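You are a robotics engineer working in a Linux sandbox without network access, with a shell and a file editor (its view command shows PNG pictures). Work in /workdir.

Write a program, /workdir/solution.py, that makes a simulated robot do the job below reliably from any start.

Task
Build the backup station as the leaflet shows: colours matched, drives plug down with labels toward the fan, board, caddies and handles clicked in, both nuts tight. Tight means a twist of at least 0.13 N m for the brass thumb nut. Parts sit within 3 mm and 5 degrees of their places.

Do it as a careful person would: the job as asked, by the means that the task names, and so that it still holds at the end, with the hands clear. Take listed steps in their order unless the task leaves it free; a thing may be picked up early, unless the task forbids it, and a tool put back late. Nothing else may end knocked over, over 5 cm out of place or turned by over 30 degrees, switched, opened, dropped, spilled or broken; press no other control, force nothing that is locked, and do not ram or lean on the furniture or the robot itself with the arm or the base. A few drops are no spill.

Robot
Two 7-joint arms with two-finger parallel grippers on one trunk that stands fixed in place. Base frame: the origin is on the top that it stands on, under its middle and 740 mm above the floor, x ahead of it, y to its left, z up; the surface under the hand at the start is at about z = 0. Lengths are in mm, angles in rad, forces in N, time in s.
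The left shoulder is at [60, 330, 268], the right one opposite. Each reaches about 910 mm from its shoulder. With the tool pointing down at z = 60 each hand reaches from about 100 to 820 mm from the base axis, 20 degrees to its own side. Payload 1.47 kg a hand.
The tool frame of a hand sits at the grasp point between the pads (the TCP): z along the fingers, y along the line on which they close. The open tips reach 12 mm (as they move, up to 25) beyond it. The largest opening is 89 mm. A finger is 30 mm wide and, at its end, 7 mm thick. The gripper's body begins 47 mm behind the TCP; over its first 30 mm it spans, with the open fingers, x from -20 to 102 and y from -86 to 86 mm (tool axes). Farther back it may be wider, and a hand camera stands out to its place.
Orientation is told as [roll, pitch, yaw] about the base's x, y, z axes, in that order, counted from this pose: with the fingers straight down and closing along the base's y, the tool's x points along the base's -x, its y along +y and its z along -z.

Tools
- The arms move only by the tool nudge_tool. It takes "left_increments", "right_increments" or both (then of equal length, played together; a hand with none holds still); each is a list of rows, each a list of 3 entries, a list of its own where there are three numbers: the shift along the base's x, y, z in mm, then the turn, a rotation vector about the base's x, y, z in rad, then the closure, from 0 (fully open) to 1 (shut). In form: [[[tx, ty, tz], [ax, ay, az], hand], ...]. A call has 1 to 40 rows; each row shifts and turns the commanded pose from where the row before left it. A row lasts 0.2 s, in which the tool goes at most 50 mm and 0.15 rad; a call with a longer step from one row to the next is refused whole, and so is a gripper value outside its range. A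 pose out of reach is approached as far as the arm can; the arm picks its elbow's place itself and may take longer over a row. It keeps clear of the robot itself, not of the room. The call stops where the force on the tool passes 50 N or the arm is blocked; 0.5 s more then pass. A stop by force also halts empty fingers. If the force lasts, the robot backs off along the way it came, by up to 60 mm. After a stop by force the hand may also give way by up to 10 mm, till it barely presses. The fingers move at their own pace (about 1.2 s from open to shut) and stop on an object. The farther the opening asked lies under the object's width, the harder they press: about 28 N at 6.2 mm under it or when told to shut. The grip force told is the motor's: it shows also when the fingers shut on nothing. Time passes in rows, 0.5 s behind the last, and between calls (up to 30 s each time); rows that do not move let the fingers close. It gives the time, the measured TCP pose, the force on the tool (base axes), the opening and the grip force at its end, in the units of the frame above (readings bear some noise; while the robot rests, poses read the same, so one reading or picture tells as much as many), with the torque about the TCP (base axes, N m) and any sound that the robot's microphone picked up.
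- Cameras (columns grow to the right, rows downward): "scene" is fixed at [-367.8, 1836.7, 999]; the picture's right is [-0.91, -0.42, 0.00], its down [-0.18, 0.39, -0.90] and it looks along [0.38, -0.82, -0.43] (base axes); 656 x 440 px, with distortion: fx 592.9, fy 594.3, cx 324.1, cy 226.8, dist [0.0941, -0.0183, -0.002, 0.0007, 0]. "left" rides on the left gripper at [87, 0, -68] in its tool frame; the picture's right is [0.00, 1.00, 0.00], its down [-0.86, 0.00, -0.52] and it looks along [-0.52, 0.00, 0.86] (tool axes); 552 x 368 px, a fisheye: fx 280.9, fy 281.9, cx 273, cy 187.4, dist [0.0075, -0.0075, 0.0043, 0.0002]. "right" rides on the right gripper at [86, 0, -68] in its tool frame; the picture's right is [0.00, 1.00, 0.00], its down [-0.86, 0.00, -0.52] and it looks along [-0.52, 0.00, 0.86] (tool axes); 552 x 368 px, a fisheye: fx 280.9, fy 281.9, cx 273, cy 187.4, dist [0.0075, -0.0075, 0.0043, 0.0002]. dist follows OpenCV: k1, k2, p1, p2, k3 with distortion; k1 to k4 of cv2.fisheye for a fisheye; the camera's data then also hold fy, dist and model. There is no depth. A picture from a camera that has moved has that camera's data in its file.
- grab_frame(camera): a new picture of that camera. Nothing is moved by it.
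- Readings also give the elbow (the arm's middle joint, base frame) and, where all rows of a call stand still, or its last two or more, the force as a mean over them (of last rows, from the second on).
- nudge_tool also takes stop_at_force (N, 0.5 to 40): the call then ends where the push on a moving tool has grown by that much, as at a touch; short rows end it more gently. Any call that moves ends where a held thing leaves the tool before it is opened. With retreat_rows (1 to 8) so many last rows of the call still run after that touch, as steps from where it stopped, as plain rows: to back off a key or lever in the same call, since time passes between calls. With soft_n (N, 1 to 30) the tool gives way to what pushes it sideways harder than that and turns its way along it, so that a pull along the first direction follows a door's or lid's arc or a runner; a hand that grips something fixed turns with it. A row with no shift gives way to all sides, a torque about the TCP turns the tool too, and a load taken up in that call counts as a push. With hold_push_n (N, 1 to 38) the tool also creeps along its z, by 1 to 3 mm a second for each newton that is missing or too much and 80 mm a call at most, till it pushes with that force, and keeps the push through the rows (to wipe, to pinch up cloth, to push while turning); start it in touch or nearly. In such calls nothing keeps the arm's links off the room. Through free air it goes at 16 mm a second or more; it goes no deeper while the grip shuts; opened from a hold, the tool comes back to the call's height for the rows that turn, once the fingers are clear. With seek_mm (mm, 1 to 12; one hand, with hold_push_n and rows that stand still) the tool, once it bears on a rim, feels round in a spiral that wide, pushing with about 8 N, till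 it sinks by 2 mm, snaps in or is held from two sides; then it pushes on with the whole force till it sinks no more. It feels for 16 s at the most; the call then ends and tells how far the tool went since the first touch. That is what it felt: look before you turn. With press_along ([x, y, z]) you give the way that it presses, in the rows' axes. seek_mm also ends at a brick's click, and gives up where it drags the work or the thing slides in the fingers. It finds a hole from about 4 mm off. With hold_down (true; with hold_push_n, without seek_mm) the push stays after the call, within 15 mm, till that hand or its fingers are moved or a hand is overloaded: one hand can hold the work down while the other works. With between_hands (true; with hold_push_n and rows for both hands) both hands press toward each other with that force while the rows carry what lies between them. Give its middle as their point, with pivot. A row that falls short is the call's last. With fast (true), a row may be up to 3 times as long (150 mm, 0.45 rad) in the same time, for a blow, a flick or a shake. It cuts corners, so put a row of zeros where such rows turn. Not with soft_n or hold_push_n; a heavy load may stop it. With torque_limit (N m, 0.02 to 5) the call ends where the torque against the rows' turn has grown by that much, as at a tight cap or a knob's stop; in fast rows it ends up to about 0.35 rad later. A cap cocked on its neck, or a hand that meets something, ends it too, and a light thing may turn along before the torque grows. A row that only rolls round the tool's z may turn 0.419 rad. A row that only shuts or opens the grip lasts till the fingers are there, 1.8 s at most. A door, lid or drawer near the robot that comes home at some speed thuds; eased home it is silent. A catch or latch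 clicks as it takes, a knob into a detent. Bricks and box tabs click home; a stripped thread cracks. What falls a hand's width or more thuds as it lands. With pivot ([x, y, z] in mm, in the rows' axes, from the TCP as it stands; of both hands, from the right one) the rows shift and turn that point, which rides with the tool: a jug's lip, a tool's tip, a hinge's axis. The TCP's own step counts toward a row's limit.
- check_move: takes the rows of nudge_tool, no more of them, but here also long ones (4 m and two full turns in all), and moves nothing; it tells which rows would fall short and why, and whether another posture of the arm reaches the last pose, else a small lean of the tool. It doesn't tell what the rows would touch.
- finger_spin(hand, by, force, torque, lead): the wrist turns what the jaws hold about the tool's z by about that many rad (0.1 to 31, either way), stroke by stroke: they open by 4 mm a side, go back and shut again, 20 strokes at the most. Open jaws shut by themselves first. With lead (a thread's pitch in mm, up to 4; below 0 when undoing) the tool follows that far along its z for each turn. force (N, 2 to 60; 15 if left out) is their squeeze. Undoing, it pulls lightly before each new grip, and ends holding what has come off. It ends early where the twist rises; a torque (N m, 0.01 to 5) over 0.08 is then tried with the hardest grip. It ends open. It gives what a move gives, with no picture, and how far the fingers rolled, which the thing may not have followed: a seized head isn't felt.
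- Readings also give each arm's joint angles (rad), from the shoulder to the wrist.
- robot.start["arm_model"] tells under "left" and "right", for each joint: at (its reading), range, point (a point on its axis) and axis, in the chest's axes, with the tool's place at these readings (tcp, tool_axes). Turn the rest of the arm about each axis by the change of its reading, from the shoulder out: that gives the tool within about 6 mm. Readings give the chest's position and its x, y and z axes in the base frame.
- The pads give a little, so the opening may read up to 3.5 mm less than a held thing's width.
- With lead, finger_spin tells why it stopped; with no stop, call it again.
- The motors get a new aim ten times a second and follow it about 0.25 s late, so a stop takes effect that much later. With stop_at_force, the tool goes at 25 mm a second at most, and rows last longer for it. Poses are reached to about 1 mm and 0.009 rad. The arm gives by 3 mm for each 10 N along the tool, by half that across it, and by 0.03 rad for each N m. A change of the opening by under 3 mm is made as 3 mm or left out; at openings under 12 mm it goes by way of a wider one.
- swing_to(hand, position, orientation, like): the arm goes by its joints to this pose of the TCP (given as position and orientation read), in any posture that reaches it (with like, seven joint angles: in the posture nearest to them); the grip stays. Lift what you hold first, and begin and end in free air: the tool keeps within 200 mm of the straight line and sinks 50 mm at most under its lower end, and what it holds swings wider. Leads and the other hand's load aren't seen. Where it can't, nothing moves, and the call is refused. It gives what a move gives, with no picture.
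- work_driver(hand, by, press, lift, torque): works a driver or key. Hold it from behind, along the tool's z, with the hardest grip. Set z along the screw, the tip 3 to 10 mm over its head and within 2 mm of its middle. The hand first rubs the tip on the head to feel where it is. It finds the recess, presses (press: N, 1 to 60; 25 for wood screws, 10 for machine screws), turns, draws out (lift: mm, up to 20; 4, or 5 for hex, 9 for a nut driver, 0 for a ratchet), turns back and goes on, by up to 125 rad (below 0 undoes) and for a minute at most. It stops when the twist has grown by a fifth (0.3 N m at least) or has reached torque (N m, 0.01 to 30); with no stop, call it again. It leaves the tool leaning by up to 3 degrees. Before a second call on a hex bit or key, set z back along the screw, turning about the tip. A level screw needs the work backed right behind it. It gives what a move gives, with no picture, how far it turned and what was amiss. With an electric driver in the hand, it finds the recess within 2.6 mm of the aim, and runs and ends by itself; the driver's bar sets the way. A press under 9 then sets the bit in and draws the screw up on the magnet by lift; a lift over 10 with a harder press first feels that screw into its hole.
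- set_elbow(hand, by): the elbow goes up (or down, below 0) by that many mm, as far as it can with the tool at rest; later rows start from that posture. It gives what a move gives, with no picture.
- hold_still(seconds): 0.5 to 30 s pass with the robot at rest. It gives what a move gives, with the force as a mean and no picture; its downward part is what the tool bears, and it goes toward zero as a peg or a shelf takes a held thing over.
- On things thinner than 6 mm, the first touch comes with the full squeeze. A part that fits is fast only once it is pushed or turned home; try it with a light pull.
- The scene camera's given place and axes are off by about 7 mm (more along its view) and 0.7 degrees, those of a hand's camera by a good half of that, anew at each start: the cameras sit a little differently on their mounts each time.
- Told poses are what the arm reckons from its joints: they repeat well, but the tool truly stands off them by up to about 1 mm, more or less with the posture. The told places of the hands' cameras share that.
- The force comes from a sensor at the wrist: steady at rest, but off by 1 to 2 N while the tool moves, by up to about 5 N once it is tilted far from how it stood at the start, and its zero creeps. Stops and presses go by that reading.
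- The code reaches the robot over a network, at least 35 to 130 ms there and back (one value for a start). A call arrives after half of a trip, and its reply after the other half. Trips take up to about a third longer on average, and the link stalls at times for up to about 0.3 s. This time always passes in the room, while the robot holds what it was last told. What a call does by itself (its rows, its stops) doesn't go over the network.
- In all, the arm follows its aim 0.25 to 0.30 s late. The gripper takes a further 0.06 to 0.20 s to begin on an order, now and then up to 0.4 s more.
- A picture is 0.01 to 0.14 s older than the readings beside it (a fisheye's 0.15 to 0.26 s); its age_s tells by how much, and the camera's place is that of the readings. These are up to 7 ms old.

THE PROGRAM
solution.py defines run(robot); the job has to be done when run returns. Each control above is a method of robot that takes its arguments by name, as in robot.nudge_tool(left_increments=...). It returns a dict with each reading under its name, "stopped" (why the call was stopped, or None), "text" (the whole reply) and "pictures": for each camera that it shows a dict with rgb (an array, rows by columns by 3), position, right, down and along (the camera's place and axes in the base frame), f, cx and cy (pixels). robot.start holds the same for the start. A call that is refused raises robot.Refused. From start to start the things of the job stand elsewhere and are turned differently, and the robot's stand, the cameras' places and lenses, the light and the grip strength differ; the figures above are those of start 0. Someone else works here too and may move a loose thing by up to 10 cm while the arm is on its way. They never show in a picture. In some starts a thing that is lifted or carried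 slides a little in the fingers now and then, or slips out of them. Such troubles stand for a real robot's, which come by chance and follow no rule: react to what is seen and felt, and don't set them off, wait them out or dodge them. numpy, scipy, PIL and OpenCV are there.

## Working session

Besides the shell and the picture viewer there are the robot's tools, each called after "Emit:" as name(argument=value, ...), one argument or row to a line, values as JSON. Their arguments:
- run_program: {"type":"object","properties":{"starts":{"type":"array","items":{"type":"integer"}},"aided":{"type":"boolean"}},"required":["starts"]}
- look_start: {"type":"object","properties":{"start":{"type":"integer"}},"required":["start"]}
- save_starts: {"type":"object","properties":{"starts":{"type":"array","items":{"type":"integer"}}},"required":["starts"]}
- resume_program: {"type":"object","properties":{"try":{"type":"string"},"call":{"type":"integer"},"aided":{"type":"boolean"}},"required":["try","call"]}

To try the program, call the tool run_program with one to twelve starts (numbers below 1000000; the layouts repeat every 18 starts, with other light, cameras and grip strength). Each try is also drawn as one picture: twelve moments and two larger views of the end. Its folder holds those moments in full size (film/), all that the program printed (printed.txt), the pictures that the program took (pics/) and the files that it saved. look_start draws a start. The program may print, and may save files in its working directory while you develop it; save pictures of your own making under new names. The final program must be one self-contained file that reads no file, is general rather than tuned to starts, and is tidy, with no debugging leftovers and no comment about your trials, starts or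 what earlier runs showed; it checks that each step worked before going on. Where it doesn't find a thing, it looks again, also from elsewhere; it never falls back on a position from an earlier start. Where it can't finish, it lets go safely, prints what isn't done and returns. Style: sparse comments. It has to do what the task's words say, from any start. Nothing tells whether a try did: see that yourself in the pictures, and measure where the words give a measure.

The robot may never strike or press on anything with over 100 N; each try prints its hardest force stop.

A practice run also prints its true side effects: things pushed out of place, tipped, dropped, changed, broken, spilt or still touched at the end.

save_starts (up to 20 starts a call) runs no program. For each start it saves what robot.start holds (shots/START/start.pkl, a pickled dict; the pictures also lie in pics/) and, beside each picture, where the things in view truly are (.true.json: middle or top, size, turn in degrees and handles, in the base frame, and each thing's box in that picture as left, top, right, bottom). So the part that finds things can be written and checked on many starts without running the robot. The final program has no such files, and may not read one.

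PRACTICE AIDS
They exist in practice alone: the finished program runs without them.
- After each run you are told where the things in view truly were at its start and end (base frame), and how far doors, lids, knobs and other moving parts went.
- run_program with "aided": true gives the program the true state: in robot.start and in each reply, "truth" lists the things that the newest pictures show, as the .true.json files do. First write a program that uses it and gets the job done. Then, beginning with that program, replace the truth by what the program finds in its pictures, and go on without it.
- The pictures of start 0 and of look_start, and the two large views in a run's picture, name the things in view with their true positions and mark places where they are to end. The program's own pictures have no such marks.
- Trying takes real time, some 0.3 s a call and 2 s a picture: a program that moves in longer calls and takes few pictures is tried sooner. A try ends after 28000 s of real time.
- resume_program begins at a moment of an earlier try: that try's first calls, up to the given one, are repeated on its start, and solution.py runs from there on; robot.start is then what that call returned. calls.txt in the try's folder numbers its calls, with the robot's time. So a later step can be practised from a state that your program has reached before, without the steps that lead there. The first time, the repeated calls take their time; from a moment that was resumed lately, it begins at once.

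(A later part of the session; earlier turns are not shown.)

```bash
cd /workdir/dev; cat src/c_view.py src/d_parts.py
```

```text
# ---------------------------------------------------------------- pictures

TABLE_RGB = np.array([0.31, 0.44, 0.45], np.float32)
# hue, saturation and value ranges once a picture is balanced on the table's colour
TINTS = {
    "table": ((166, 200), (0.2, 0.62), (0.14, 0.75)),
    "red": ((342, 371), (0.42, 1), (0.1, 9)),
    "yellow": ((43, 72), (0.42, 1), (0.14, 9)),
    "green": ((95, 152), (0.3, 1), (0.1, 9)),
    "blue": ((205, 240), (0.36, 1), (0.1, 9)),
    "wood": ((16, 42), (0.25, 0.85), (0.2, 9)),
    "brass": ((25, 70), (0.3, 1), (0.12, 9)),
    "white": ((0, 360), (0, 0.2), (0.5, 9)),
    "dark": ((0, 360), (0, 0.25), (0, 0.36)),
    "dim": ((0, 360), (0, 1), (0, 0.2)),
}


def reading_pose(reply, hand):
    roll, pitch, yaw = reply[hand + "_orientation"]
    return shift(*reply[hand + "_position"]) @ turn(z=yaw) @ turn(y=pitch) @ turn(x=roll) @ TOOL_DOWN


def picture_pose(picture):
    pose = shift(*picture["position"])
    u, _, v = np.linalg.svd(np.array([picture["right"], picture["down"], picture["along"]], float).T)
    pose[:3, :3] = u @ v
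    return pose


def lookup(image, pixels, how=cv2.INTER_LINEAR):
    flat = pixels.reshape(-1, 2).astype(np.float32)
    padded = np.pad(flat, ((0, 1024 - len(flat) % 1024), (0, 0))).reshape(-1, 1024, 2)
    values = cv2.remap(image, padded, None, how).reshape((-1,) + image.shape[2:])
    return values[:len(flat)].reshape(pixels.shape[:-1] + image.shape[2:])


class View:
    """A hand camera's picture, its pose, and the pixels that the fingers leave free."""

    def __init__(self, picture, hand, tool, mount, opening):
        self.hand, self.tool, self.pose, self.opening = hand, tool, tool @ mount, opening
        self.focal = np.array([picture["f"], picture["fy"]])
        self.centre = np.array([picture["cx"], picture["cy"]])
        self.dist = picture["dist"]
        rgb = cv2.GaussianBlur(np.asarray(picture["rgb"], np.float32) / 255, (0, 0), 0.6)
        self.free = self.free_pixels(rgb.shape[:2])
        hue, sat, val = cv2.split(cv2.cvtColor(rgb, cv2.COLOR_RGB2HSV))
        table = (abs(hue - 170) < 28) & (sat > 0.16) & (sat < 0.5) & (val > 0.15) & (self.free > 0)
        if table.sum() > 300:
            table &= val >= np.percentile(val[table], 40)
            rgb *= TABLE_RGB / np.median(rgb[table], 0)
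        self.rgb, self.hsv = rgb, cv2.cvtColor(rgb, cv2.COLOR_RGB2HSV)
        self.masks = {}

    @property
    def eye(self):
        return self.pose[:3, 3]

    def free_pixels(self, size):
        free = np.zeros(size, np.float32)
        cv2.circle(free[2:-2, 2:-2], (int(self.centre[0]), int(self.centre[1])), int(1.03 * self.focal[0]), 1, -1)
        half, tip = self.opening / 2, tip_reach(self.opening)
        for side in (-1, 1):
            knuckle = [(3, -40), (15, -40), (36, -57), (36, -75), (-half / 2, -75)]
            for width, outline in ((17, lattice((-1, 8), (1, -40))), (10, lattice((0, 14), (-8, -45))), (17, knuckle)):
                corners = [(x, side * (half + y), tip + z) for x in (-width, width) for y, z in outline]
                cv2.fillConvexPoly(free, cv2.convexHull(self.project(apply(self.tool, corners)).astype(np.int32)), 0)
        free[int(self.project(apply(self.tool, [(20, 0, -42)]))[0, 1]):] = 0
        return free

    def project(self, points):
        local = (points - self.eye) @ self.pose[:3, :3]
        radius = np.hypot(local[..., 0], local[..., 1]) + 1e-9
        angle = np.arctan2(radius, local[..., 2])
        bent = angle * np.polyval([*self.dist[3::-1], 1], np.minimum(angle, 1.3) ** 2)
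        return local[..., :2] * (bent / radius)[..., None] * self.focal + self.centre

    def mask(self, tint):
        if tint not in self.masks:
            (h0, h1), (s0, s1), (v0, v1) = TINTS[tint]
            hue, sat, val = cv2.split(self.hsv)
            hit = ((hue - h0) % 360 <= h1 - h0) & (sat >= s0) & (sat <= s1) & (val >= v0) & (val <= v1)
            self.masks[tint] = hit * self.free
        return self.masks[tint]


def tint_share(views, tint, points):
    """For each point, how many views show the tint there and how many see the place at all."""
    hits = seen = 0
    for view in views:
        pixels = view.project(points)
        hits = hits + lookup(view.mask(tint), pixels)
        seen = seen + lookup(view.free, pixels)
    return hits, seen


class Plan:
    """A level grid of points."""

    def __init__(self, centre, half, step):
        self.step = step
        self.xy = np.stack(np.meshgrid(span(half[0], step), span(half[1], step), indexing="ij"), -1) + centre[:2]

    def at(self, z):
        return np.dstack([self.xy, np.full(self.xy.shape[:2], float(z))])

    def morph(self, mask, kind, size):
        kernel = cv2.getStructuringElement(cv2.MORPH_ELLIPSE, (int(size / self.step) | 1,) * 2)
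        return cv2.morphologyEx(mask.astype(np.uint8), kind, kernel) > 0

# ---------------------------------------------------------------- edge models

def ring(u0, u1, v0, v1, z):
    corners = [(u0, v0, z), (u1, v0, z), (u1, v1, z), (u0, v1, z)]
    return list(zip(corners, corners[1:] + corners[:1]))


def box_lines(u0, u1, v0, v1, z0, z1):
    posts = [((u, v, z0), (u, v, z1)) for u in (u0, u1) for v in (v0, v1)]
    return ring(u0, u1, v0, v1, z0) + ring(u0, u1, v0, v1, z1) + posts


class Shape:
    """A rigid thing as boxes and as points along its edges."""

    def __init__(self, boxes, lines=None, marks=(), step=2.5):
        self.boxes = np.sort(np.array(boxes, float).reshape(-1, 3, 2))
        points, tangents = self.sample([line for box in boxes for line in box_lines(*box)] if lines is None else lines, step)
        if lines is None:
            probes = points[:, None] + 0.1 * lattice(*[(-1, 1)] * 3)
            filled = ((probes[..., None, :] > self.boxes[..., 0]) & (probes[..., None, :] < self.boxes[..., 1])).all(-1)
            convex = filled.any(-1).sum(-1) <= 2
            points, tangents = points[convex], tangents[convex]
        if marks:
            points, tangents = map(np.vstack, zip((points, tangents), self.sample(marks, step / 3)))
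        self.points, self.tangents = points, tangents

    @staticmethod
    def sample(lines, step):
        points, tangents = [], []
        for a, b in np.array(lines, float):
            count = int(max(1, norm(b - a) / step, min(8, 2 * norm(b - a))))
            points.append(a + np.outer((np.arange(count) + 0.5) / count, b - a))
            tangents.append(np.tile(unit(b - a), (count, 1)))
        return np.vstack(points), np.vstack(tangents)

    def moved(self, pose):
        """The same shape after a shift and quarter turns."""
        other = copy.copy(self)
        other.points, other.tangents = apply(pose, self.points), self.tangents @ pose[:3, :3].T
        other.boxes = np.sort(np.swapaxes(apply(pose, np.swapaxes(self.boxes, 1, 2)), 1, 2))
        return other

    def hides(self, pose, eye, points, grow=-0.25):
        eye = apply(inv(pose), [eye])[0]
        rays = (apply(inv(pose), points) - eye)[:, None] + 1e-7
        near, far = (self.boxes[..., 0] - grow - eye) / rays, (self.boxes[..., 1] + grow - eye) / rays
        enter, leave = np.minimum(near, far).max(2), np.maximum(near, far).min(2)
        return ((enter < leave) & (enter < 1) & (leave > 0)).any(1)

    def visible(self, view, pose, blockers=()):
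        """The edge points that the view should show, their pixels, and the edges' normals there."""
        points = apply(pose, self.points)
        pixels = view.project(points)
        along = view.project(apply(pose, self.points + 0.5 * self.tangents)) - pixels
        shown = (lookup(view.free, pixels) > 0.99) & (norm(along) > 0.12) & ~self.hides(pose, view.eye, points)
        for shape, place in blockers:
            shown &= ~shape.hides(place, view.eye, points, 1.0)
        return self.points[shown], pixels[shown], unit(along[shown])[:, ::-1] * (1, -1)


def find_edges(view, pixels, normals, reach):
    """The likeliest edge along each normal: how far off it lies and how clear it is (0 to 1)."""
    steps = span(reach + 1, 0.25)
    line = pixels[:, None] + normals[:, None] * steps[:, None]
    across = normals[:, None, ::-1] * (1, -1)
    light = abs(sum(lookup(view.rgb, line + k * across, cv2.INTER_CUBIC) for k in (-1, 0, 1)) / 3) ** 2
    slope, steps = norm(light[:, 4:] - light[:, :-4]), steps[2:-2]
    shade = np.sqrt(light)
    clarity = np.minimum(norm(shade[:, 4:] - shade[:, :-4]) / (0.035 + 0.13 * norm(shade[:, 2:-2])), 1)
    peak = (slope[:, 1:-1] >= slope[:, :-2]) & (slope[:, 1:-1] > slope[:, 2:])
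    merit = peak * (clarity * np.exp(-(steps / reach) ** 2))[:, 1:-1]
    row, best = np.arange(len(pixels)), merit.argmax(1) + 1
    a, b, c = slope[row, best - 1], slope[row, best], slope[row, best + 1]
    found = steps[best] + np.clip(0.125 * (a - c) / np.minimum(a - 2 * b + c, -1e-9), -0.2, 0.2)
    return found, np.clip(1.25 * clarity[row, best] - 0.25, 0, 1) * peak.any(1)


def adjust(scene, spread, reaches):
    """Tunes numbers till the shapes lie on the edges in their views.

    scene(numbers) lists (view, shape, pose, blockers); spread is the doubt in each number.
    Returns the numbers and the share of the edges that the pictures bear out."""
    spread = np.asarray(spread, float)
    amount, share, eye = np.zeros(len(spread)), 0.0, np.eye(len(spread))
    for reach in reaches:
        probes = [scene(spread * (amount + 0.01 * row)) for row in eye]
        slopes, errors, weights = [], [], []
        for k, (view, shape, pose, blockers) in enumerate(scene(spread * amount)):
            points, pixels, normals = shape.visible(view, pose, blockers)
            if len(points):
                moved = view.project(apply(np.array([probe[k][2] for probe in probes]), points))
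                slopes.append(((moved - pixels) * normals).sum(-1).T / 0.01)
                found, clarity = find_edges(view, pixels, normals, reach)
                errors.append(found)
                weights.append(clarity)
        if sum(map(len, errors)) < 12:
            return 0 * spread, 0.0
        slopes, errors, weights = map(np.concatenate, (slopes, errors, weights))
        step = 0 * amount
        for _ in range(6):
            trust = weights / (1 + ((errors - slopes @ step) / (0.25 * reach)) ** 2)
            step = np.linalg.solve(slopes.T * trust @ slopes + 0.7 * eye, slopes.T @ (trust * errors) - 0.7 * amount)
        amount += step
        share = np.mean(np.minimum(2 * weights, 1) * (abs(errors - slopes @ step) < 0.8))
    return spread * amount, share


def fit(views, shape, pose, spread, reaches=(4, 3, 2, 1.5, 1.5), blockers=()):
    step, share = adjust(lambda step: [(view, shape, pose @ twist(step), blockers) for view in views], spread, reaches)
    return pose @ twist(step), share


def contrast(view, pixels, others):
    one, other = lookup(view.rgb, pixels), lookup(view.rgb, others)
    return norm(one - other) / (0.08 + 0.15 * norm(one + other))


def search(views, shape, pose, steps, width, blockers=(), keep=1):
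    """Of the given steps away from a pose, the poses whose edges lie on the most contrast."""
    trials, merit = pose @ twists(steps), np.zeros(len(steps))
    for view in views:
        points, _, normals = shape.visible(view, pose, blockers)
        thin = len(points) // 150 + 1
        pixels, normals = view.project(apply(trials, points[::thin])), width * normals[::thin]
        merit += (np.tanh(contrast(view, pixels + normals, pixels - normals)) * lookup(view.free, pixels)).sum(1) * thin
    best = []
    for _ in range(keep):
        best.append(merit.argmax())
        merit[norm((steps - steps[best[-1]]) * (1, 1, 1, 30, 30, 30)) < 4] = -1
    return trials[best]


def locate(views, shape, pose, steps, spread, width=2.0, blockers=(), keep=3):
    fits = [fit(views, shape, trial, spread, blockers=blockers)
            for trial in search(views, shape, pose, steps, width, blockers, keep)]
    return max(fits, key=lambda found: found[1])
# ---------------------------------------------------------------- the kit

def finger_shape(opening):
    lines = np.array([((15.5, 7, -15), (15.5, 7, -1)), ((15.5, 2.4, 0), (15.5, 6.6, 0)), ((15.5, 2.7, 0), (15.5, 6.9, 0)),
                      ((-10, -0.3, -1), (10, -0.3, -1)), ((-15, -0.3, -33), (-15, -0.3, -5)),
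                      ((8, 13.3, -31), (8, 13.3, -12)), ((8, 21, -45.5), (8, 27, -52.5))])
    lines += (0, opening / 2, tip_reach(opening) - 1.5)
    return Shape([], np.vstack([lines, lines * (1, -1, 1)]), step=1.3)


END, SIDE, RIM, STUD = 111.0, 44.65, 100.0, 103.5
BAYS = {"blue": 32.0, "green": 4.0, "yellow": -24.0, "red": -52.0}


def housing_shape():
    walls = [(-END, END, s * 41, s * SIDE, 0, RIM) for s in (-1, 1)] + [(s * 95.5, s * END, -SIDE, SIDE, 0, RIM) for s in (-1, 1)]
    studs = [(s * (STUD - 5), s * (STUD + 5), -5, 5, RIM, RIM + 35) for s in (-1, 1)]
    lines = ring(-END, END, -SIDE, SIDE, RIM) + [((u, -40, RIM), (u, 40, RIM)) for u in (-95.5, 95.5)]
    lines += [((u, v, 10), (u, v, RIM)) for u in (-END, END) for v in (-SIDE, SIDE)]
    marks = []
    for bay, edge, s in itertools.product(BAYS.values(), (-9, 9), (-1, 1)):
        u = bay + edge
        marks += [((u, s * 42.3, RIM), (u, s * 44.3, RIM)), ((u, s * SIDE, RIM - 1), (u, s * SIDE, RIM - 9))]
    return Shape(walls + studs, lines, marks)


HOUSING = housing_shape()


def mirrored(boxes, us=(1,), vs=(-1, 1)):
    return [(s * u0, s * u1, t * v0, t * v1, z0, z1) for u0, u1, v0, v1, z0, z1 in boxes for s in us for t in vs]


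def circle(radius, z):
    points = [(radius * np.cos(a), radius * np.sin(a), z) for a in np.linspace(0, 2 * PI, 33)]
    return list(zip(points, points[1:]))


class Kind:
    """A sort of part: x runs through its thickness, y along its width and z up from its foot.

    patch is the size and height of the area that shows its tint from above; rests are the ways that it may lie."""

    def __init__(self, shape, tint, patch, rests=(np.eye(4),)):
        self.shape, self.tint, self.patch, self.rests = shape, tint, np.array(patch, float), rests
        self.low, self.high = shape.boxes[..., 0].min(0), shape.boxes[..., 1].max(0)


RACK_TOP = 26.0
RACKED = (shift(z=6),)
RACK = Shape([(-26, 26, -53, 53, 0, RACK_TOP)], step=50)
HANDLE_RESTS = [shift(z=height) @ turn(y=k * PI / 2) @ shift(z=-9.5) for k, height in enumerate((9.5, 7.5, 9.8, 7.5))]
BOARD = Kind(Shape([(-0.8, 0.8, -39.3, 39.3, 0, 89.5), (-5, 5, -24, 24, 86, 99.5)]), "white", (10, 50, 104), RACKED)
FILTER = Kind(Shape([(-3, 3, -39.2, 39.2, 0, 98)]), "white", (6, 79, 103), RACKED)
FAN = Kind(Shape([(-7.5, 7.5, -39.2, 39.2, 0, 79)]), "dark", (15, 79, 84), RACKED)
DRIVE_LINES = ring(-4.75, 3.9, -35, 35, 100) + ring(-4.75, 4.75, -35, 35, 0) + box_lines(-4.75, 4.3, -35, 35, 0, 100)[8:]
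DRIVE = Kind(Shape([(-4.75, 4.1, -35, 35, 0, 100)], DRIVE_LINES), "dark", (10, 70, 105), RACKED)
CADDY_SHAPE = Shape(mirrored([(-7.5, 7.5, 36, 39.35, 0, 91.5), (-7.5, 7.5, -1, 39.35, 0, 4)])
                    + mirrored([(5.6, 7.5, 30, 39.35, 0, 91.5), (5.6, 7.5, -1, 39.35, 65, 79.5)], (-1, 1)))
HANDLE_SHAPE = Shape([(-7.5, 7.5, -39.35, 39.35, 12, 19)] + mirrored([(-7.5, 7.5, 29.8, 39.35, 0, 19)]), step=1.5)
CADDIES = {colour: Kind(CADDY_SHAPE, colour, (15, 79, 84), RACKED) for colour in BAYS}
HANDLES = {colour: Kind(HANDLE_SHAPE, colour, (15, 79, 12), HANDLE_RESTS) for colour in BAYS}
LID = Kind(Shape([(-SIDE, SIDE, -111.3, 111.3, 0, 25.7), (-6.5, 6.5, -34.5, 34.5, 25.7, 41.5)], step=4), "dark", (90, 224, 22))
CLOSED = Shape([(-111.3, 111.3, -SIDE, SIDE, 0, RIM + 25.7), (-34.5, 34.5, -6.5, 6.5, RIM + 25.7, RIM + 41.5)], step=4)
NUT = Kind(Shape([(-6.2, 6.2, -6.2, 6.2, 0, 10), (-8.3, 8.3, -3, 3, 0, 10), (-3, 3, -8.3, 8.3, 0, 10)],
                 circle(8.9, 10) + circle(8.9, 0) + circle(2.6, 10)[::2]), "brass", (16, 16, 8))
CASE = Kind(HOUSING, "dim", (80, 190, 95), (turn(z=PI / 2), turn(z=-PI / 2)))
```

```bash
cd /workdir/dev; cat src/e_find.py src/f_rig.py
```

```text
# ---------------------------------------------------------------- finding things

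BENCH = Plan((430, -150), (560, 1000), 3)


def block(pose, u0, u1, v0, v1, z0, z1):
    """An obstacle: the pose of a box's middle and its half sizes."""
    return pose @ shift((u0 + u1) / 2, (v0 + v1) / 2, (z0 + z1) / 2), np.abs([u1 - u0, v1 - v0, z1 - z0]) / 2


def bare_table(views):
    hits, seen = tint_share(views, "table", BENCH.at(0))
    return BENCH.morph(hits > 0.5, cv2.MORPH_OPEN, 12), seen > 0.9


def find_walls(views):
    """The straight ends of the table top to the right and ahead, taken to be walls."""
    bare, seen = bare_table(views)
    bare = BENCH.morph(bare, cv2.MORPH_OPEN, 33)
    rim = BENCH.xy[bare & BENCH.morph(seen & ~bare, cv2.MORPH_DILATE, 9)]
    walls = {}
    for name, around in (("side wall", -PI / 2), ("front wall", 0)):
        angles = around + span(0.6, 0.005)
        depth = rim @ [np.cos(angles), np.sin(angles)]
        end = np.percentile(depth, 99.7, axis=0)
        support = np.clip(1 - abs(end - 3 - depth) / 8, 0, 1).sum(0)
        best = support.argmax()
        if support[best] * BENCH.step > 60:
            walls[name] = block(turn(z=angles[best]), end[best], end[best] + 600, -2000, 2000, -100, 2000)
    return walls


MOUNT_DOUBT = (2.5, 2.5, 6, 0.008, 0.008, 0.008)
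ARM_DOUBT = (0.4, 0.4, 0.4, 0.0015, 0.0015, 0.0015)


def finger_view(view):
    whole = copy.copy(view)
    whole.free = np.pad(np.ones_like(view.free)[3:-3, 3:-3], 3)
    return whole


def mount_from_fingers(view):
    """Where the camera sits on its hand, told from the outline of the open fingers."""
    mount = inv(view.tool) @ view.pose
    fingers = finger_shape(view.opening).moved(inv(mount))
    steps = lattice(span(9, 1), span(9, 1), span(18, 1.5), [0], [0], [0])
    return mount @ inv(locate([finger_view(view)], fingers, view.pose, steps, MOUNT_DOUBT, 3)[0]) @ view.pose


def mount_from_housing(views, housing):
    """The camera's mount and the housing's pose, from views of the housing all round."""
    fingers, wholes = finger_shape(views[0].opening), [finger_view(view) for view in views]

    def scene(numbers):
        terms, undo = [], inv(twist(numbers[:6]))
        for view, whole, error in zip(views, wholes, numbers[12:].reshape(-1, 6)):
            seeming = view.pose @ undo @ inv(view.pose) @ view.tool
            terms += [(whole, fingers, seeming, ()),
                      (view, HOUSING, seeming @ twist(error) @ inv(view.tool) @ housing @ twist(numbers[6:12]), ())]
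        return terms

    spread = np.r_[MOUNT_DOUBT, 3, 3, 0.15, 0.001, 0.001, 0.02, np.tile(ARM_DOUBT, len(views))]
    numbers, share = adjust(scene, spread, (7, 5, 4, 3, 2, 1.5, 1.5))
    return inv(views[0].tool) @ views[0].pose @ twist(numbers[:6]), housing @ twist(numbers[6:12]), share


def peaks(plan, layer, ground, size, count, margin=8):
    """The poses where a patch of this size stands out most in a layer, with its ground showing round it."""
    grid = Plan((0, 0), [norm(size) / 2 + margin] * 2, plan.step).xy
    best, turned = np.full(layer.shape, -1.0), np.zeros(layer.shape)
    for angle in np.arange(0, PI, 8 / size[1]) if size[1] > size[0] else [0]:
        out = (abs(grid @ turn(z=angle)[:2, :2]) - size / 2).max(-1)
        inner, outer = np.clip(0.5 - out / plan.step, 0, 1), (out > 1.5) & (out < margin + 1.5)
        inner, outer = inner / inner.sum(), outer / outer.sum()
        score = cv2.filter2D(layer, -1, inner - 0.8 * outer) * np.minimum(1.4 * cv2.filter2D(ground, -1, outer), 1)
        turned[score > best], best = angle, np.maximum(score, best)
    found = []
    for _ in range(count):
        at = np.unravel_index(best.argmax(), best.shape)
        found.append((shift(*plan.xy[at]) @ turn(z=turned[at]), best[at]))
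        best[(abs((plan.xy - plan.xy[at]) @ found[-1][0][:2, :2]) < (0.7 * size + 8)).all(-1)] = -1
    return found


def settle(views, kind, spot, doubt=6.0, rests=None, sway=None):
    """The pose in which a thing near a spot on the bench best matches the views, and how well it does."""
    best, sway = (spot, 0.0), sway or doubt / kind.patch[1] * (kind.patch[1] > kind.patch[0])
    steps = lattice(span(doubt, 1), span(doubt, 1), [0], [0], [0], np.unique(np.linspace(-1.5, 1.5, 9) * sway))
    for rest in rests or kind.rests:
        pose, share = locate(views, kind.shape.moved(rest), spot, steps, (3, 3, 0.2, 0.002, 0.002, sway + 1e-4),
                             blockers=[(RACK, spot)] * (kind.rests is RACKED))
        best = max(best, (pose @ rest, share), key=lambda found: found[1])
    return best


def examine(views, kind, pose):
    """A thing's pose, and whether it is there: all views tell how it lies, the last one where exactly."""
    rests, doubt, sway = kind.rests, 8, None
    if len(views) > 1:
        pose, doubt = settle(views, kind, footprint(kind, pose), 8)[0], 2
        sway = 0.002 if kind.rests is RACKED else None
        rests = [max(rests, key=lambda rest: rest[2, :3] @ (inv(footprint(kind, pose)) @ pose)[2, :3])]
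    pose, share = settle(views[-1:], kind, footprint(kind, pose), doubt, rests, sway)
    hits, seen = tint_share(views[-1:], kind.tint, apply(pose, np.vstack([cells(*box.T, 6) for box in kind.shape.boxes])))
    note("  close", views[-1].hand, "-", share, hits.sum() / max(seen.sum(), 1), pose)  #D
    return pose, share > (0.28 if hits.sum() > 0.95 * seen.sum() else 0.42)


def crowding(views, tool, opening):
    """The share of the fingers' way down that no view shows to be free."""
    sides = np.outer((-1, 1), opening / 2 + np.array([1, 5, 9])).ravel()
    points = apply(tool, lattice(span(17, 3.4), sides, tip_reach(opening) - np.array([0, 10, 20])))
    hits, seen = tint_share(views, "table", points)
    return np.mean(np.logical_and(hits < 0.3, seen > 0.5))


def sightings(views, kind, plan=BENCH, count=8):
    """Merit and pose of each place where the views show a thing of this kind, the likeliest first."""
    hits, seen = tint_share(views, kind.tint, plan.at(kind.patch[2]))
    if kind.rests is RACKED:
        ground = tint_share(views, "wood", plan.at(RACK_TOP))[0]
    else:
        ground = tint_share(views, "table", plan.at(0))[0]
        seen = 0.3 * seen + 0.7 * (hits + tint_share(views, "table", plan.at(kind.patch[2]))[0])
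    found = []
    for spot, contrast in peaks(plan, hits / np.maximum(seen, 1), np.minimum(ground, 1), kind.patch[:2], count):
        top = apply(spot, [(0, 0, kind.patch[2])])
        points = apply(spot, lattice(span(kind.patch[0] / 2, 3), span(kind.patch[1] / 2, 3), kind.patch[2:]))
        near = sorted((view for view in views if lookup(view.mask(kind.tint), view.project(points)).mean() > 0.35),
                      key=lambda view: norm(view.eye - top[0]))
        if contrast > 0.15 and near:
            pose, share = settle(near[:3], kind, spot, 6 + kind.patch[0] / 12)
            found.append((share * contrast ** 0.5, pose))
    return sorted(found, key=lambda sighting: -sighting[0])


def find_leaflet(views, housing):
    """The leaning white sheet nearest to the housing, as an obstacle."""
    lean = turn(y=PI / 6)
    sheet = apply(lean, lattice([0], span(196, 49), (8, 60, 130, 220, 305)))
    border = apply(lean, np.vstack([lattice([0], (-232, 232), span(140, 35) + 160), lattice([0], span(196, 28), (-25, -8, 338))]))

    def merit(poses):
        white, seen = tint_share(views, "white", apply(poses, sheet))
        table = tint_share(views, "table", apply(poses, np.vstack([sheet, border])))[0]
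        return white.mean(1) - 3 * table[:, :len(sheet)].mean(1) + table[:, len(sheet):].mean(1)

    pose = shift(*housing[:2, 3]) @ shift(x=150)
    for scale in (1, 0.5, 0.25, 0.1, 0.04):
        poses = pose @ twists(scale * lattice(span(150, 25), span(200, 40), [0], [0], [0], span(0.7, 0.14)))
        pose = poses[merit(poses).argmax()]
    return {"leaflet": block(pose @ lean, -4, 170, -221, 221, -100, 328)} if merit(pose[None])[0] > 1 else {}


def marks_shown(views, housing):
    """How plainly the colour marks show where this pose of the housing has them."""
    return sum(tint_share(views, colour, apply(housing, lattice(bay + span(6, 2), (-44.5, 44.5), (RIM - 4, RIM))))[0].mean()
               for colour, bay in BAYS.items())


def front_mark(view, kind, pose):
    """Grows with how much the face that x points out of looks like a drive's label or the board's heat sink."""
    if kind.shape is DRIVE.shape:
        face = view.project(apply(pose, lattice([5], span(26, 4), range(70, 94, 4))))
        return np.median(lookup(view.hsv, face)[:, 2])
    red, green, blue = lookup(view.rgb, view.project(apply(pose, lattice([8], span(10, 2), range(62, 78, 2))))).mean(0)
    return (red - blue) / (red + green + blue)


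PADS = shift(z=18)
SWAYS = lattice([0], [0], [0], span(0.06, 0.002), [0], [0])
SLIDES = lattice(span(1.2, 0.4), [0], np.arange(-1, 14, 0.5), [0], span(0.24, 0.004), [0])


def slide_in_hand(views, kind, pose):
    """Roughly where a part has got to between the pads since it was taken."""
    for steps in (SWAYS, SLIDES):
        points, _, normals = kind.shape.visible(views[-1], views[-1].tool @ pose)
        telling = np.flatnonzero((abs(normals[:, 1]) > 0.8) == (steps is SLIDES))
        telling = telling[::len(telling) // 60 + 1]
        if len(telling):
            trials, away = PADS @ twists(steps) @ inv(PADS) @ pose, norm(steps / (2, 1, 2, 0.02, 0.02, 1))
            pixels, normals = views[-1].project(apply(views[-1].tool @ trials, points[telling])), 1.2 * normals[telling]
            merit = sum(np.log1p(8 * np.tanh(contrast(view, pixels + normals, pixels - normals) / 2)).mean(1) for view in views)
            pose = trials[np.argmax(merit * (1 - 0.1 * np.tanh(away) - 0.02 * away))]
    return pose


def pose_in_hand(views, kind, pose):
    """A held part's exact pose in the tool's frame; blur makes a thin one look thicker or thinner."""
    def scene(numbers):
        stretch = np.diag([1, 1 + numbers[6], 1, 1])
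        return [(view, kind.shape, view.tool @ PADS @ twist(numbers) @ stretch @ inv(PADS) @ pose, ()) for view in views]

    if abs(pose[1, :3]) @ kind.high < 15:
        numbers, share = adjust(scene, (0.6, 0.3, 0.4, 0.006, 0.005, 0.004, 0.1), (3, 2, 1.5, 1.5))
    else:
        numbers, share = adjust(scene, (0.6, 0.3, 0.4, 0.006, 0.005, 0.02, 0.003), (4, 3, 2, 1.5, 1.5))
    return PADS @ twist(numbers) @ inv(PADS) @ pose, share
# ---------------------------------------------------------------- moving

CLEAR = 150.0
WIGGLE = (0, 0.014, -0.014, 0.03, -0.03, 0)


class Trouble(Exception):
    """A step did not go as planned."""


class Rig:
    """The two arms, their cameras, and the obstacles that they keep clear of."""

    def __init__(self, robot):
        self.robot, self.last = robot, robot.start
        self.arms = {hand: Arm(robot.start, hand) for hand in HANDS}
        self.closure = {hand: 0.0 for hand in HANDS}
        self.tare = {hand: np.zeros(6) for hand in HANDS}
        self.heard, self.parking, self.refused, self.dice = "", {}, [], np.random.default_rng(0)
        self.visited = {hand: [] for hand in HANDS}
        self.load = {hand: np.zeros((0, 4)) for hand in HANDS}
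        self.mount = {hand: inv(self.tool(hand)) @ picture_pose(robot.start["pictures"][hand]) for hand in HANDS}
        self.obstacles = {"table": block(np.eye(4), -2000, 2000, -2000, 2000, -500, -2),
                          "things": block(np.eye(4), 150, 900, -1100, 1000, 0, 125),
                          "mast": block(np.eye(4), -250, 45, -45, 45, 0, 1200)}

    def tool(self, hand):
        return reading_pose(self.last, hand)

    def joints(self, hand):
        return np.array(self.last[hand + "_joint angles"], float)

    def opening(self, hand):
        return self.last[hand + "_opening"]

    def force(self, hand):
        return self.last.get(hand + "_mean force", self.last[hand + "_contact_force"]) - self.tare[hand][:3]

    def lever(self, hand, frame):
        """Where in a frame's xy plane the push on the tool acts."""
        force = self.force(hand)
        moment = 1000 * (self.last[hand + "_moment"] - self.tare[hand][3:]) + np.cross(self.tool(hand)[:3, 3] - frame[:3, 3], force)
        return (np.cross(frame[:3, 2], moment) @ frame[:3, :2]) / max(force @ frame[:3, 2], 3)

    def height(self, hand):
        return self.last[hand + "_position"][2]

    def tips(self, hand):
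        return self.height(hand) - tip_reach(self.opening(hand))

    def call(self, name, **arguments):
        try:
            self.last = getattr(self.robot, name)(**arguments)
        except self.robot.Refused as refusal:
            raise Trouble(f"{name} was refused: {refusal}") from None
        self.heard += str(self.last.get("heard") or "")
        trace(self, name, arguments)  #D
        return self.last["stopped"]

    def look(self, hand):
        self.call("hold_still", seconds=0.5)
        picture = self.robot.grab_frame(camera=hand)["pictures"][hand]
        record(self, hand, picture)  #D
        return self.view(hand, picture)

    def view(self, hand, picture):
        return View(picture, hand, self.tool(hand), self.mount[hand], self.opening(hand))

    def tool_balls(self, hand, opening=None):
        return np.vstack([hand_balls(self.opening(hand) if opening is None else opening), self.load[hand]])

    def gaps(self, centres, radii, skip=()):
        """How far each ball stays from the obstacles, beyond a margin that grows with its size."""
        gap = np.full(centres.shape[:-1], 500.0)
        for name, (pose, half) in self.obstacles.items():
            if name not in skip:
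                out = abs((centres - pose[:3, 3]) @ pose[:3, :3]) - half
                gap = np.minimum(gap, norm(np.maximum(out, 0)) + np.minimum(out.max(-1), 0))
        return gap - radii - np.maximum((radii / 11) ** 2 - 2, 0)

    def leeway(self, tool, opening):
        """The spare room round a hand that is down among the things."""
        balls = hand_balls(opening)
        return self.gaps(apply(tool, balls[:, :3]), balls[:, 3], ("table", "things")).min()

    def room(self, hand, q, tool_balls, skip=(), beside=None):
        """The least spare room of an arm in each posture, with the other arm as it is or in the posture beside."""
        centres, radii = self.arms[hand].balls(q, tool_balls)
        gap = self.gaps(centres[:, 4:], radii[4:], skip).min(1)
        if hand not in skip:
            own = norm(centres[:, 17:, None] - centres[:, None, :8]) - radii[17:, None] - radii[:8]
            gap = np.minimum(gap, own.min((1, 2)) - 18)
        other = other_hand(hand)
        if other not in skip:
            beside = self.joints(other) if beside is None else beside
            others, sizes = self.arms[other].balls(beside[None], self.tool_balls(other))
            big = sizes > 8
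            between = norm(centres[:, :, None] - others[:, None, big]) - radii[:, None] - sizes[big]
            gap = np.minimum(gap, between.min((1, 2)) - 18)
        for arm, posture in self.refused:
            gap[(arm == hand) & (abs(q - posture).max(1) < 0.12)] = -20
        return gap

    def plan(self, hand, path, opening=None, skip=()):
        """The cost and the posture from which a hand best runs along a path of poses, with the other arm parked."""
        arm, beside = self.arms[hand], self.parking.get(other_hand(hand))
        fingers = hand_balls(self.opening(hand) if opening is None else opening)
        first, lean = arm.postures(path[0])
        cost = 1.5 * lean ** 2 + 0.15 * first[:, 2] ** 2 + 0.1 * first[:, 4] ** 2 + 0.1 * norm(first - self.joints(hand))
        order = [k for k in np.argsort(cost) if arm.slack(first[k]) > 0.1][:24]
        q, first, cost, worry = first[order], first[order], cost[order], np.zeros(len(order))
        for pose in waypoints(path):
            if len(q):
                q = arm.follow(q, pose)
                room, slack = self.room(hand, q, fingers, (*skip, "things"), beside), arm.slack(q)
                centres, radii = arm.balls(q, fingers[:0])
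                elbows = self.gaps(centres[:, 4:17], radii[4:17]).min(1)
                worry = np.maximum(worry, np.maximum(1 - elbows / 30, 0) + 2 * np.maximum(0.35 - slack, 0)
                                   + np.maximum(1.1 - q[:, 3], 0))
                good = (room > 0) & (slack > 0.1) & (q[:, 3] > 0.55)
                q, first, cost, worry = q[good], first[good], cost[good], worry[good]
        if not len(q):
            return np.inf, None
        return (cost + worry).min(), first[(cost + worry).argmin()]

    def passable(self, hand, a, b, tight_ends=(True, True)):
        """Whether a run by joints keeps clear; its tight ends may lie nearer to things than its middle."""
        count = int(abs((b - a) * (1, 1, 1, 1, 0.5, 0.5, 0.3)).max() / 0.05) + 4
        room = self.room(hand, np.linspace(a, b, count), self.tool_balls(hand))
        return bool(room.min() >= min([15, *room[[0, -1]][list(tight_ends)]]) - 2 and room[len(room) // 2] > -2)

    def route(self, hand, goal):
        arm, here = self.arms[hand], self.joints(hand)
        if self.passable(hand, here, goal):
            return [goal]
        stops = self.visited[hand][-25:] + [self.parking[hand]]
        for q, rise in itertools.product(np.linspace(here, goal, 5), (0, 70, 160)):
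            options = arm.postures(shift(z=rise) @ arm.tool(q))[0]
            options = options[(arm.slack(options) > 0.08) & (self.room(hand, options, self.tool_balls(hand)) > 18)]
            stops += list(options[np.argsort(norm(options - q))][:7:2])
        stops.sort(key=lambda q: norm(q - here) + norm(q - goal))
        strewn = self.dice.permutation(np.linspace(here, goal, 300)) + self.dice.normal(0, (0.35,) * 6 + (0.05,), (300, 7))
        stops += list(strewn[(arm.slack(strewn) > 0.08) & (self.room(hand, strewn, self.tool_balls(hand)) > 25)][:40])
        ways = [[here]]
        for way in ways:
            unreached = []
            for q in stops:
                if not self.passable(hand, way[-1], q, (len(way) == 1, False)):
                    unreached.append(q)
                elif self.passable(hand, q, goal, (False, True)):
                    return way[1:] + [q, goal]
                else:
                    ways.append(way + [q])
            stops = unreached
        note("  no way", hand, here, goal, self.joints(other_hand(hand)))  #D
        self.refused.append((hand, goal))
        raise Trouble(f"the {hand} arm has no free way")

    def swing(self, hand, goal):
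        stops = self.route(hand, goal)
        while stops:
            pose, here = self.arms[hand].tool(stops[0]), self.joints(hand)
            angles = Rotation.from_matrix((pose @ TOOL_DOWN)[:3, :3]).as_euler("xyz")
            try:
                stopped = self.call("swing_to", hand=hand, position=pose[:3, 3].tolist(), orientation=angles.tolist(),
                                    like=stops[0].tolist())
            except Trouble:
                note("  refused", hand, here, stops[0], self.joints(other_hand(hand)))  #D
                if abs(stops[0] - here).max() < 0.3:
                    self.refused += [(hand, stops[0]), (hand, goal)]
                    raise
                stops.insert(0, (here + stops[0]) / 2)
                continue
            if stopped:
                raise Trouble(stopped)
            self.visited[hand].append(stops.pop(0))

    def find_parking(self):
        for hand in HANDS:
            x, y, _ = self.arms[hand].shoulder
            postures = [self.plan(hand, [shift(x + 230, y * out, 360) @ turn(z=PI) @ TOOL_DOWN], skip=[other_hand(hand)])[1]
                        for out in (1.3, 1.1, 0.9, 0.7)]
            self.parking[hand] = next((q for q in postures if q is not None and self.room(
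                hand, q[None], self.tool_balls(hand), HANDS)[0] > 15), self.joints(hand))

    def park(self, hand):
        if abs(self.parking[hand] - self.joints(hand)).max() > 0.1:
            self.rise(hand)
            self.swing(hand, self.parking[hand])

    def reach(self, hand, path, skip=()):
        """Brings a hand to the first pose of a path, in a posture fit for the rest of it."""
        posture, other = self.plan(hand, path, skip=skip)[1], other_hand(hand)
        if posture is None:
            raise Trouble(f"the {hand} hand cannot get there")
        way = np.linspace(self.joints(hand), posture, 8)[1:]
        for pose in waypoints(path):
            way = np.vstack([way, self.arms[hand].follow(way[-1:], pose)])
        if other not in skip and self.room(hand, way, self.tool_balls(hand), (*self.obstacles, hand)).min() < 70:
            self.park(other)
        self.swing(hand, posture)

    def nudge(self, hand, steps, **options):
        rows = [[list(map(float, step[:3])), list(map(float, step[3:])), self.closure[hand]] for step in steps]
        return self.call("nudge_tool", **{hand + "_increments": rows}, **options)

    def move(self, hand, goal, pace=20.0, **options):
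        """A straight move; returns why it was stopped, if it was."""
        here = self.tool(hand)
        whole = np.r_[goal[:3, 3] - here[:3, 3], rotvec(goal @ inv(here))]
        count = min(int(max(norm(whole[:3]) / pace, norm(whole[3:]) / 0.1)) + 1, 40)
        return self.nudge(hand, [whole / count] * count, **options)

    def go(self, hand, goal, pace=20.0, **options):
        stopped = self.move(hand, goal, pace, **options)
        if stopped:
            raise Trouble(stopped)

    def rise(self, hand, height=CLEAR, pace=20.0):
        """Straight up until the hand and what it holds are above a height."""
        balls, tool = self.tool_balls(hand), self.tool(hand)
        missing = height - (apply(tool, balls[:, :3])[:, 2] - balls[:, 3]).min()
        if missing > 3:
            self.go(hand, shift(z=missing) @ tool, pace)

    def zero(self, hand):
        self.tare[hand] = np.r_[self.tare[hand][:3] + self.force(hand), self.last[hand + "_moment"]]

    def sink(self, hand, by, pace, force):
        """Straight down until something is felt; tells whether it was."""
        stopped = by > 0.2 and self.move(hand, shift(z=-by) @ self.tool(hand), pace, stop_at_force=force)
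        if stopped and "force" not in stopped:
            raise Trouble(stopped)
        return bool(stopped)

    def bear(self, hand, push):
        """Presses straight down with this force; the arm's own give would also push sideways."""
        step = self.arms[hand].give(self.joints(hand)) @ (self.force(hand) - (0, 0, push))
        count = int(norm(step) / 2.5) + 1
        self.nudge(hand, [np.r_[step / count, 0, 0, 0]] * count + [np.zeros(6)])

    def press(self, hand, push, lowest):
        """Follows what gives way under this force, no farther than to a height of the tips."""
        for _ in range(10):
            if self.force(hand)[2] < 0.85 * push and self.tips(hand) > lowest:
                self.bear(hand, push)

    def lower(self, hand, by, pace, pushes):
        """Down by so much, bearing on what stops the hand and twisting a little; tells whether it got there."""
        goal = self.height(hand) - by
        while self.sink(hand, self.height(hand) - goal, pace, pushes[0]) and self.height(hand) > goal + 1:
            stuck = self.height(hand)
            for push, yaw in [(push, 0) for push in pushes[1:]] + [(0, yaw) for yaw in np.diff(WIGGLE)]:
                if push:
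                    self.bear(hand, push)
                else:
                    self.nudge(hand, [(0, 0, 0, 0, 0, yaw)])
                if self.height(hand) < stuck - 1.5:
                    break
            note("  bore", stuck - goal, self.height(hand) - goal, push, yaw * 1000, self.force(hand))  #D
            if self.height(hand) >= stuck - 1.5:
                return False
            if norm(self.force(hand)) > 2:
                self.bear(hand, 0)
        return True

    def trim(self, hand, goal, point=(0, 0, 0)):
        """Small moves until the tool is square to the goal and a point that rides with it is in place."""
        for left in (3, 2, 1, 0):
            here = self.tool(hand)
            miss, askew = (apply(goal, [point]) - apply(here, [point]))[0], rotvec(goal @ inv(here))
            askew *= (abs(askew) > (0.007, 0.007, 0.004)) * (left > 1)
            if norm(miss * (1, 1, 0.4)) < 0.35 and not askew.any():
                break
            self.nudge(hand, [np.r_[miss - np.cross(askew, here[:3, :3] @ point), askew]])
        note("  trim", left, inv(goal) @ self.tool(hand))  #D

    def grip(self, hand, opening):
        self.closure[hand] = float(np.clip(1 - opening / 88.9, 0, 1))
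        self.nudge(hand, [np.zeros(6)])
        return self.opening(hand)
```

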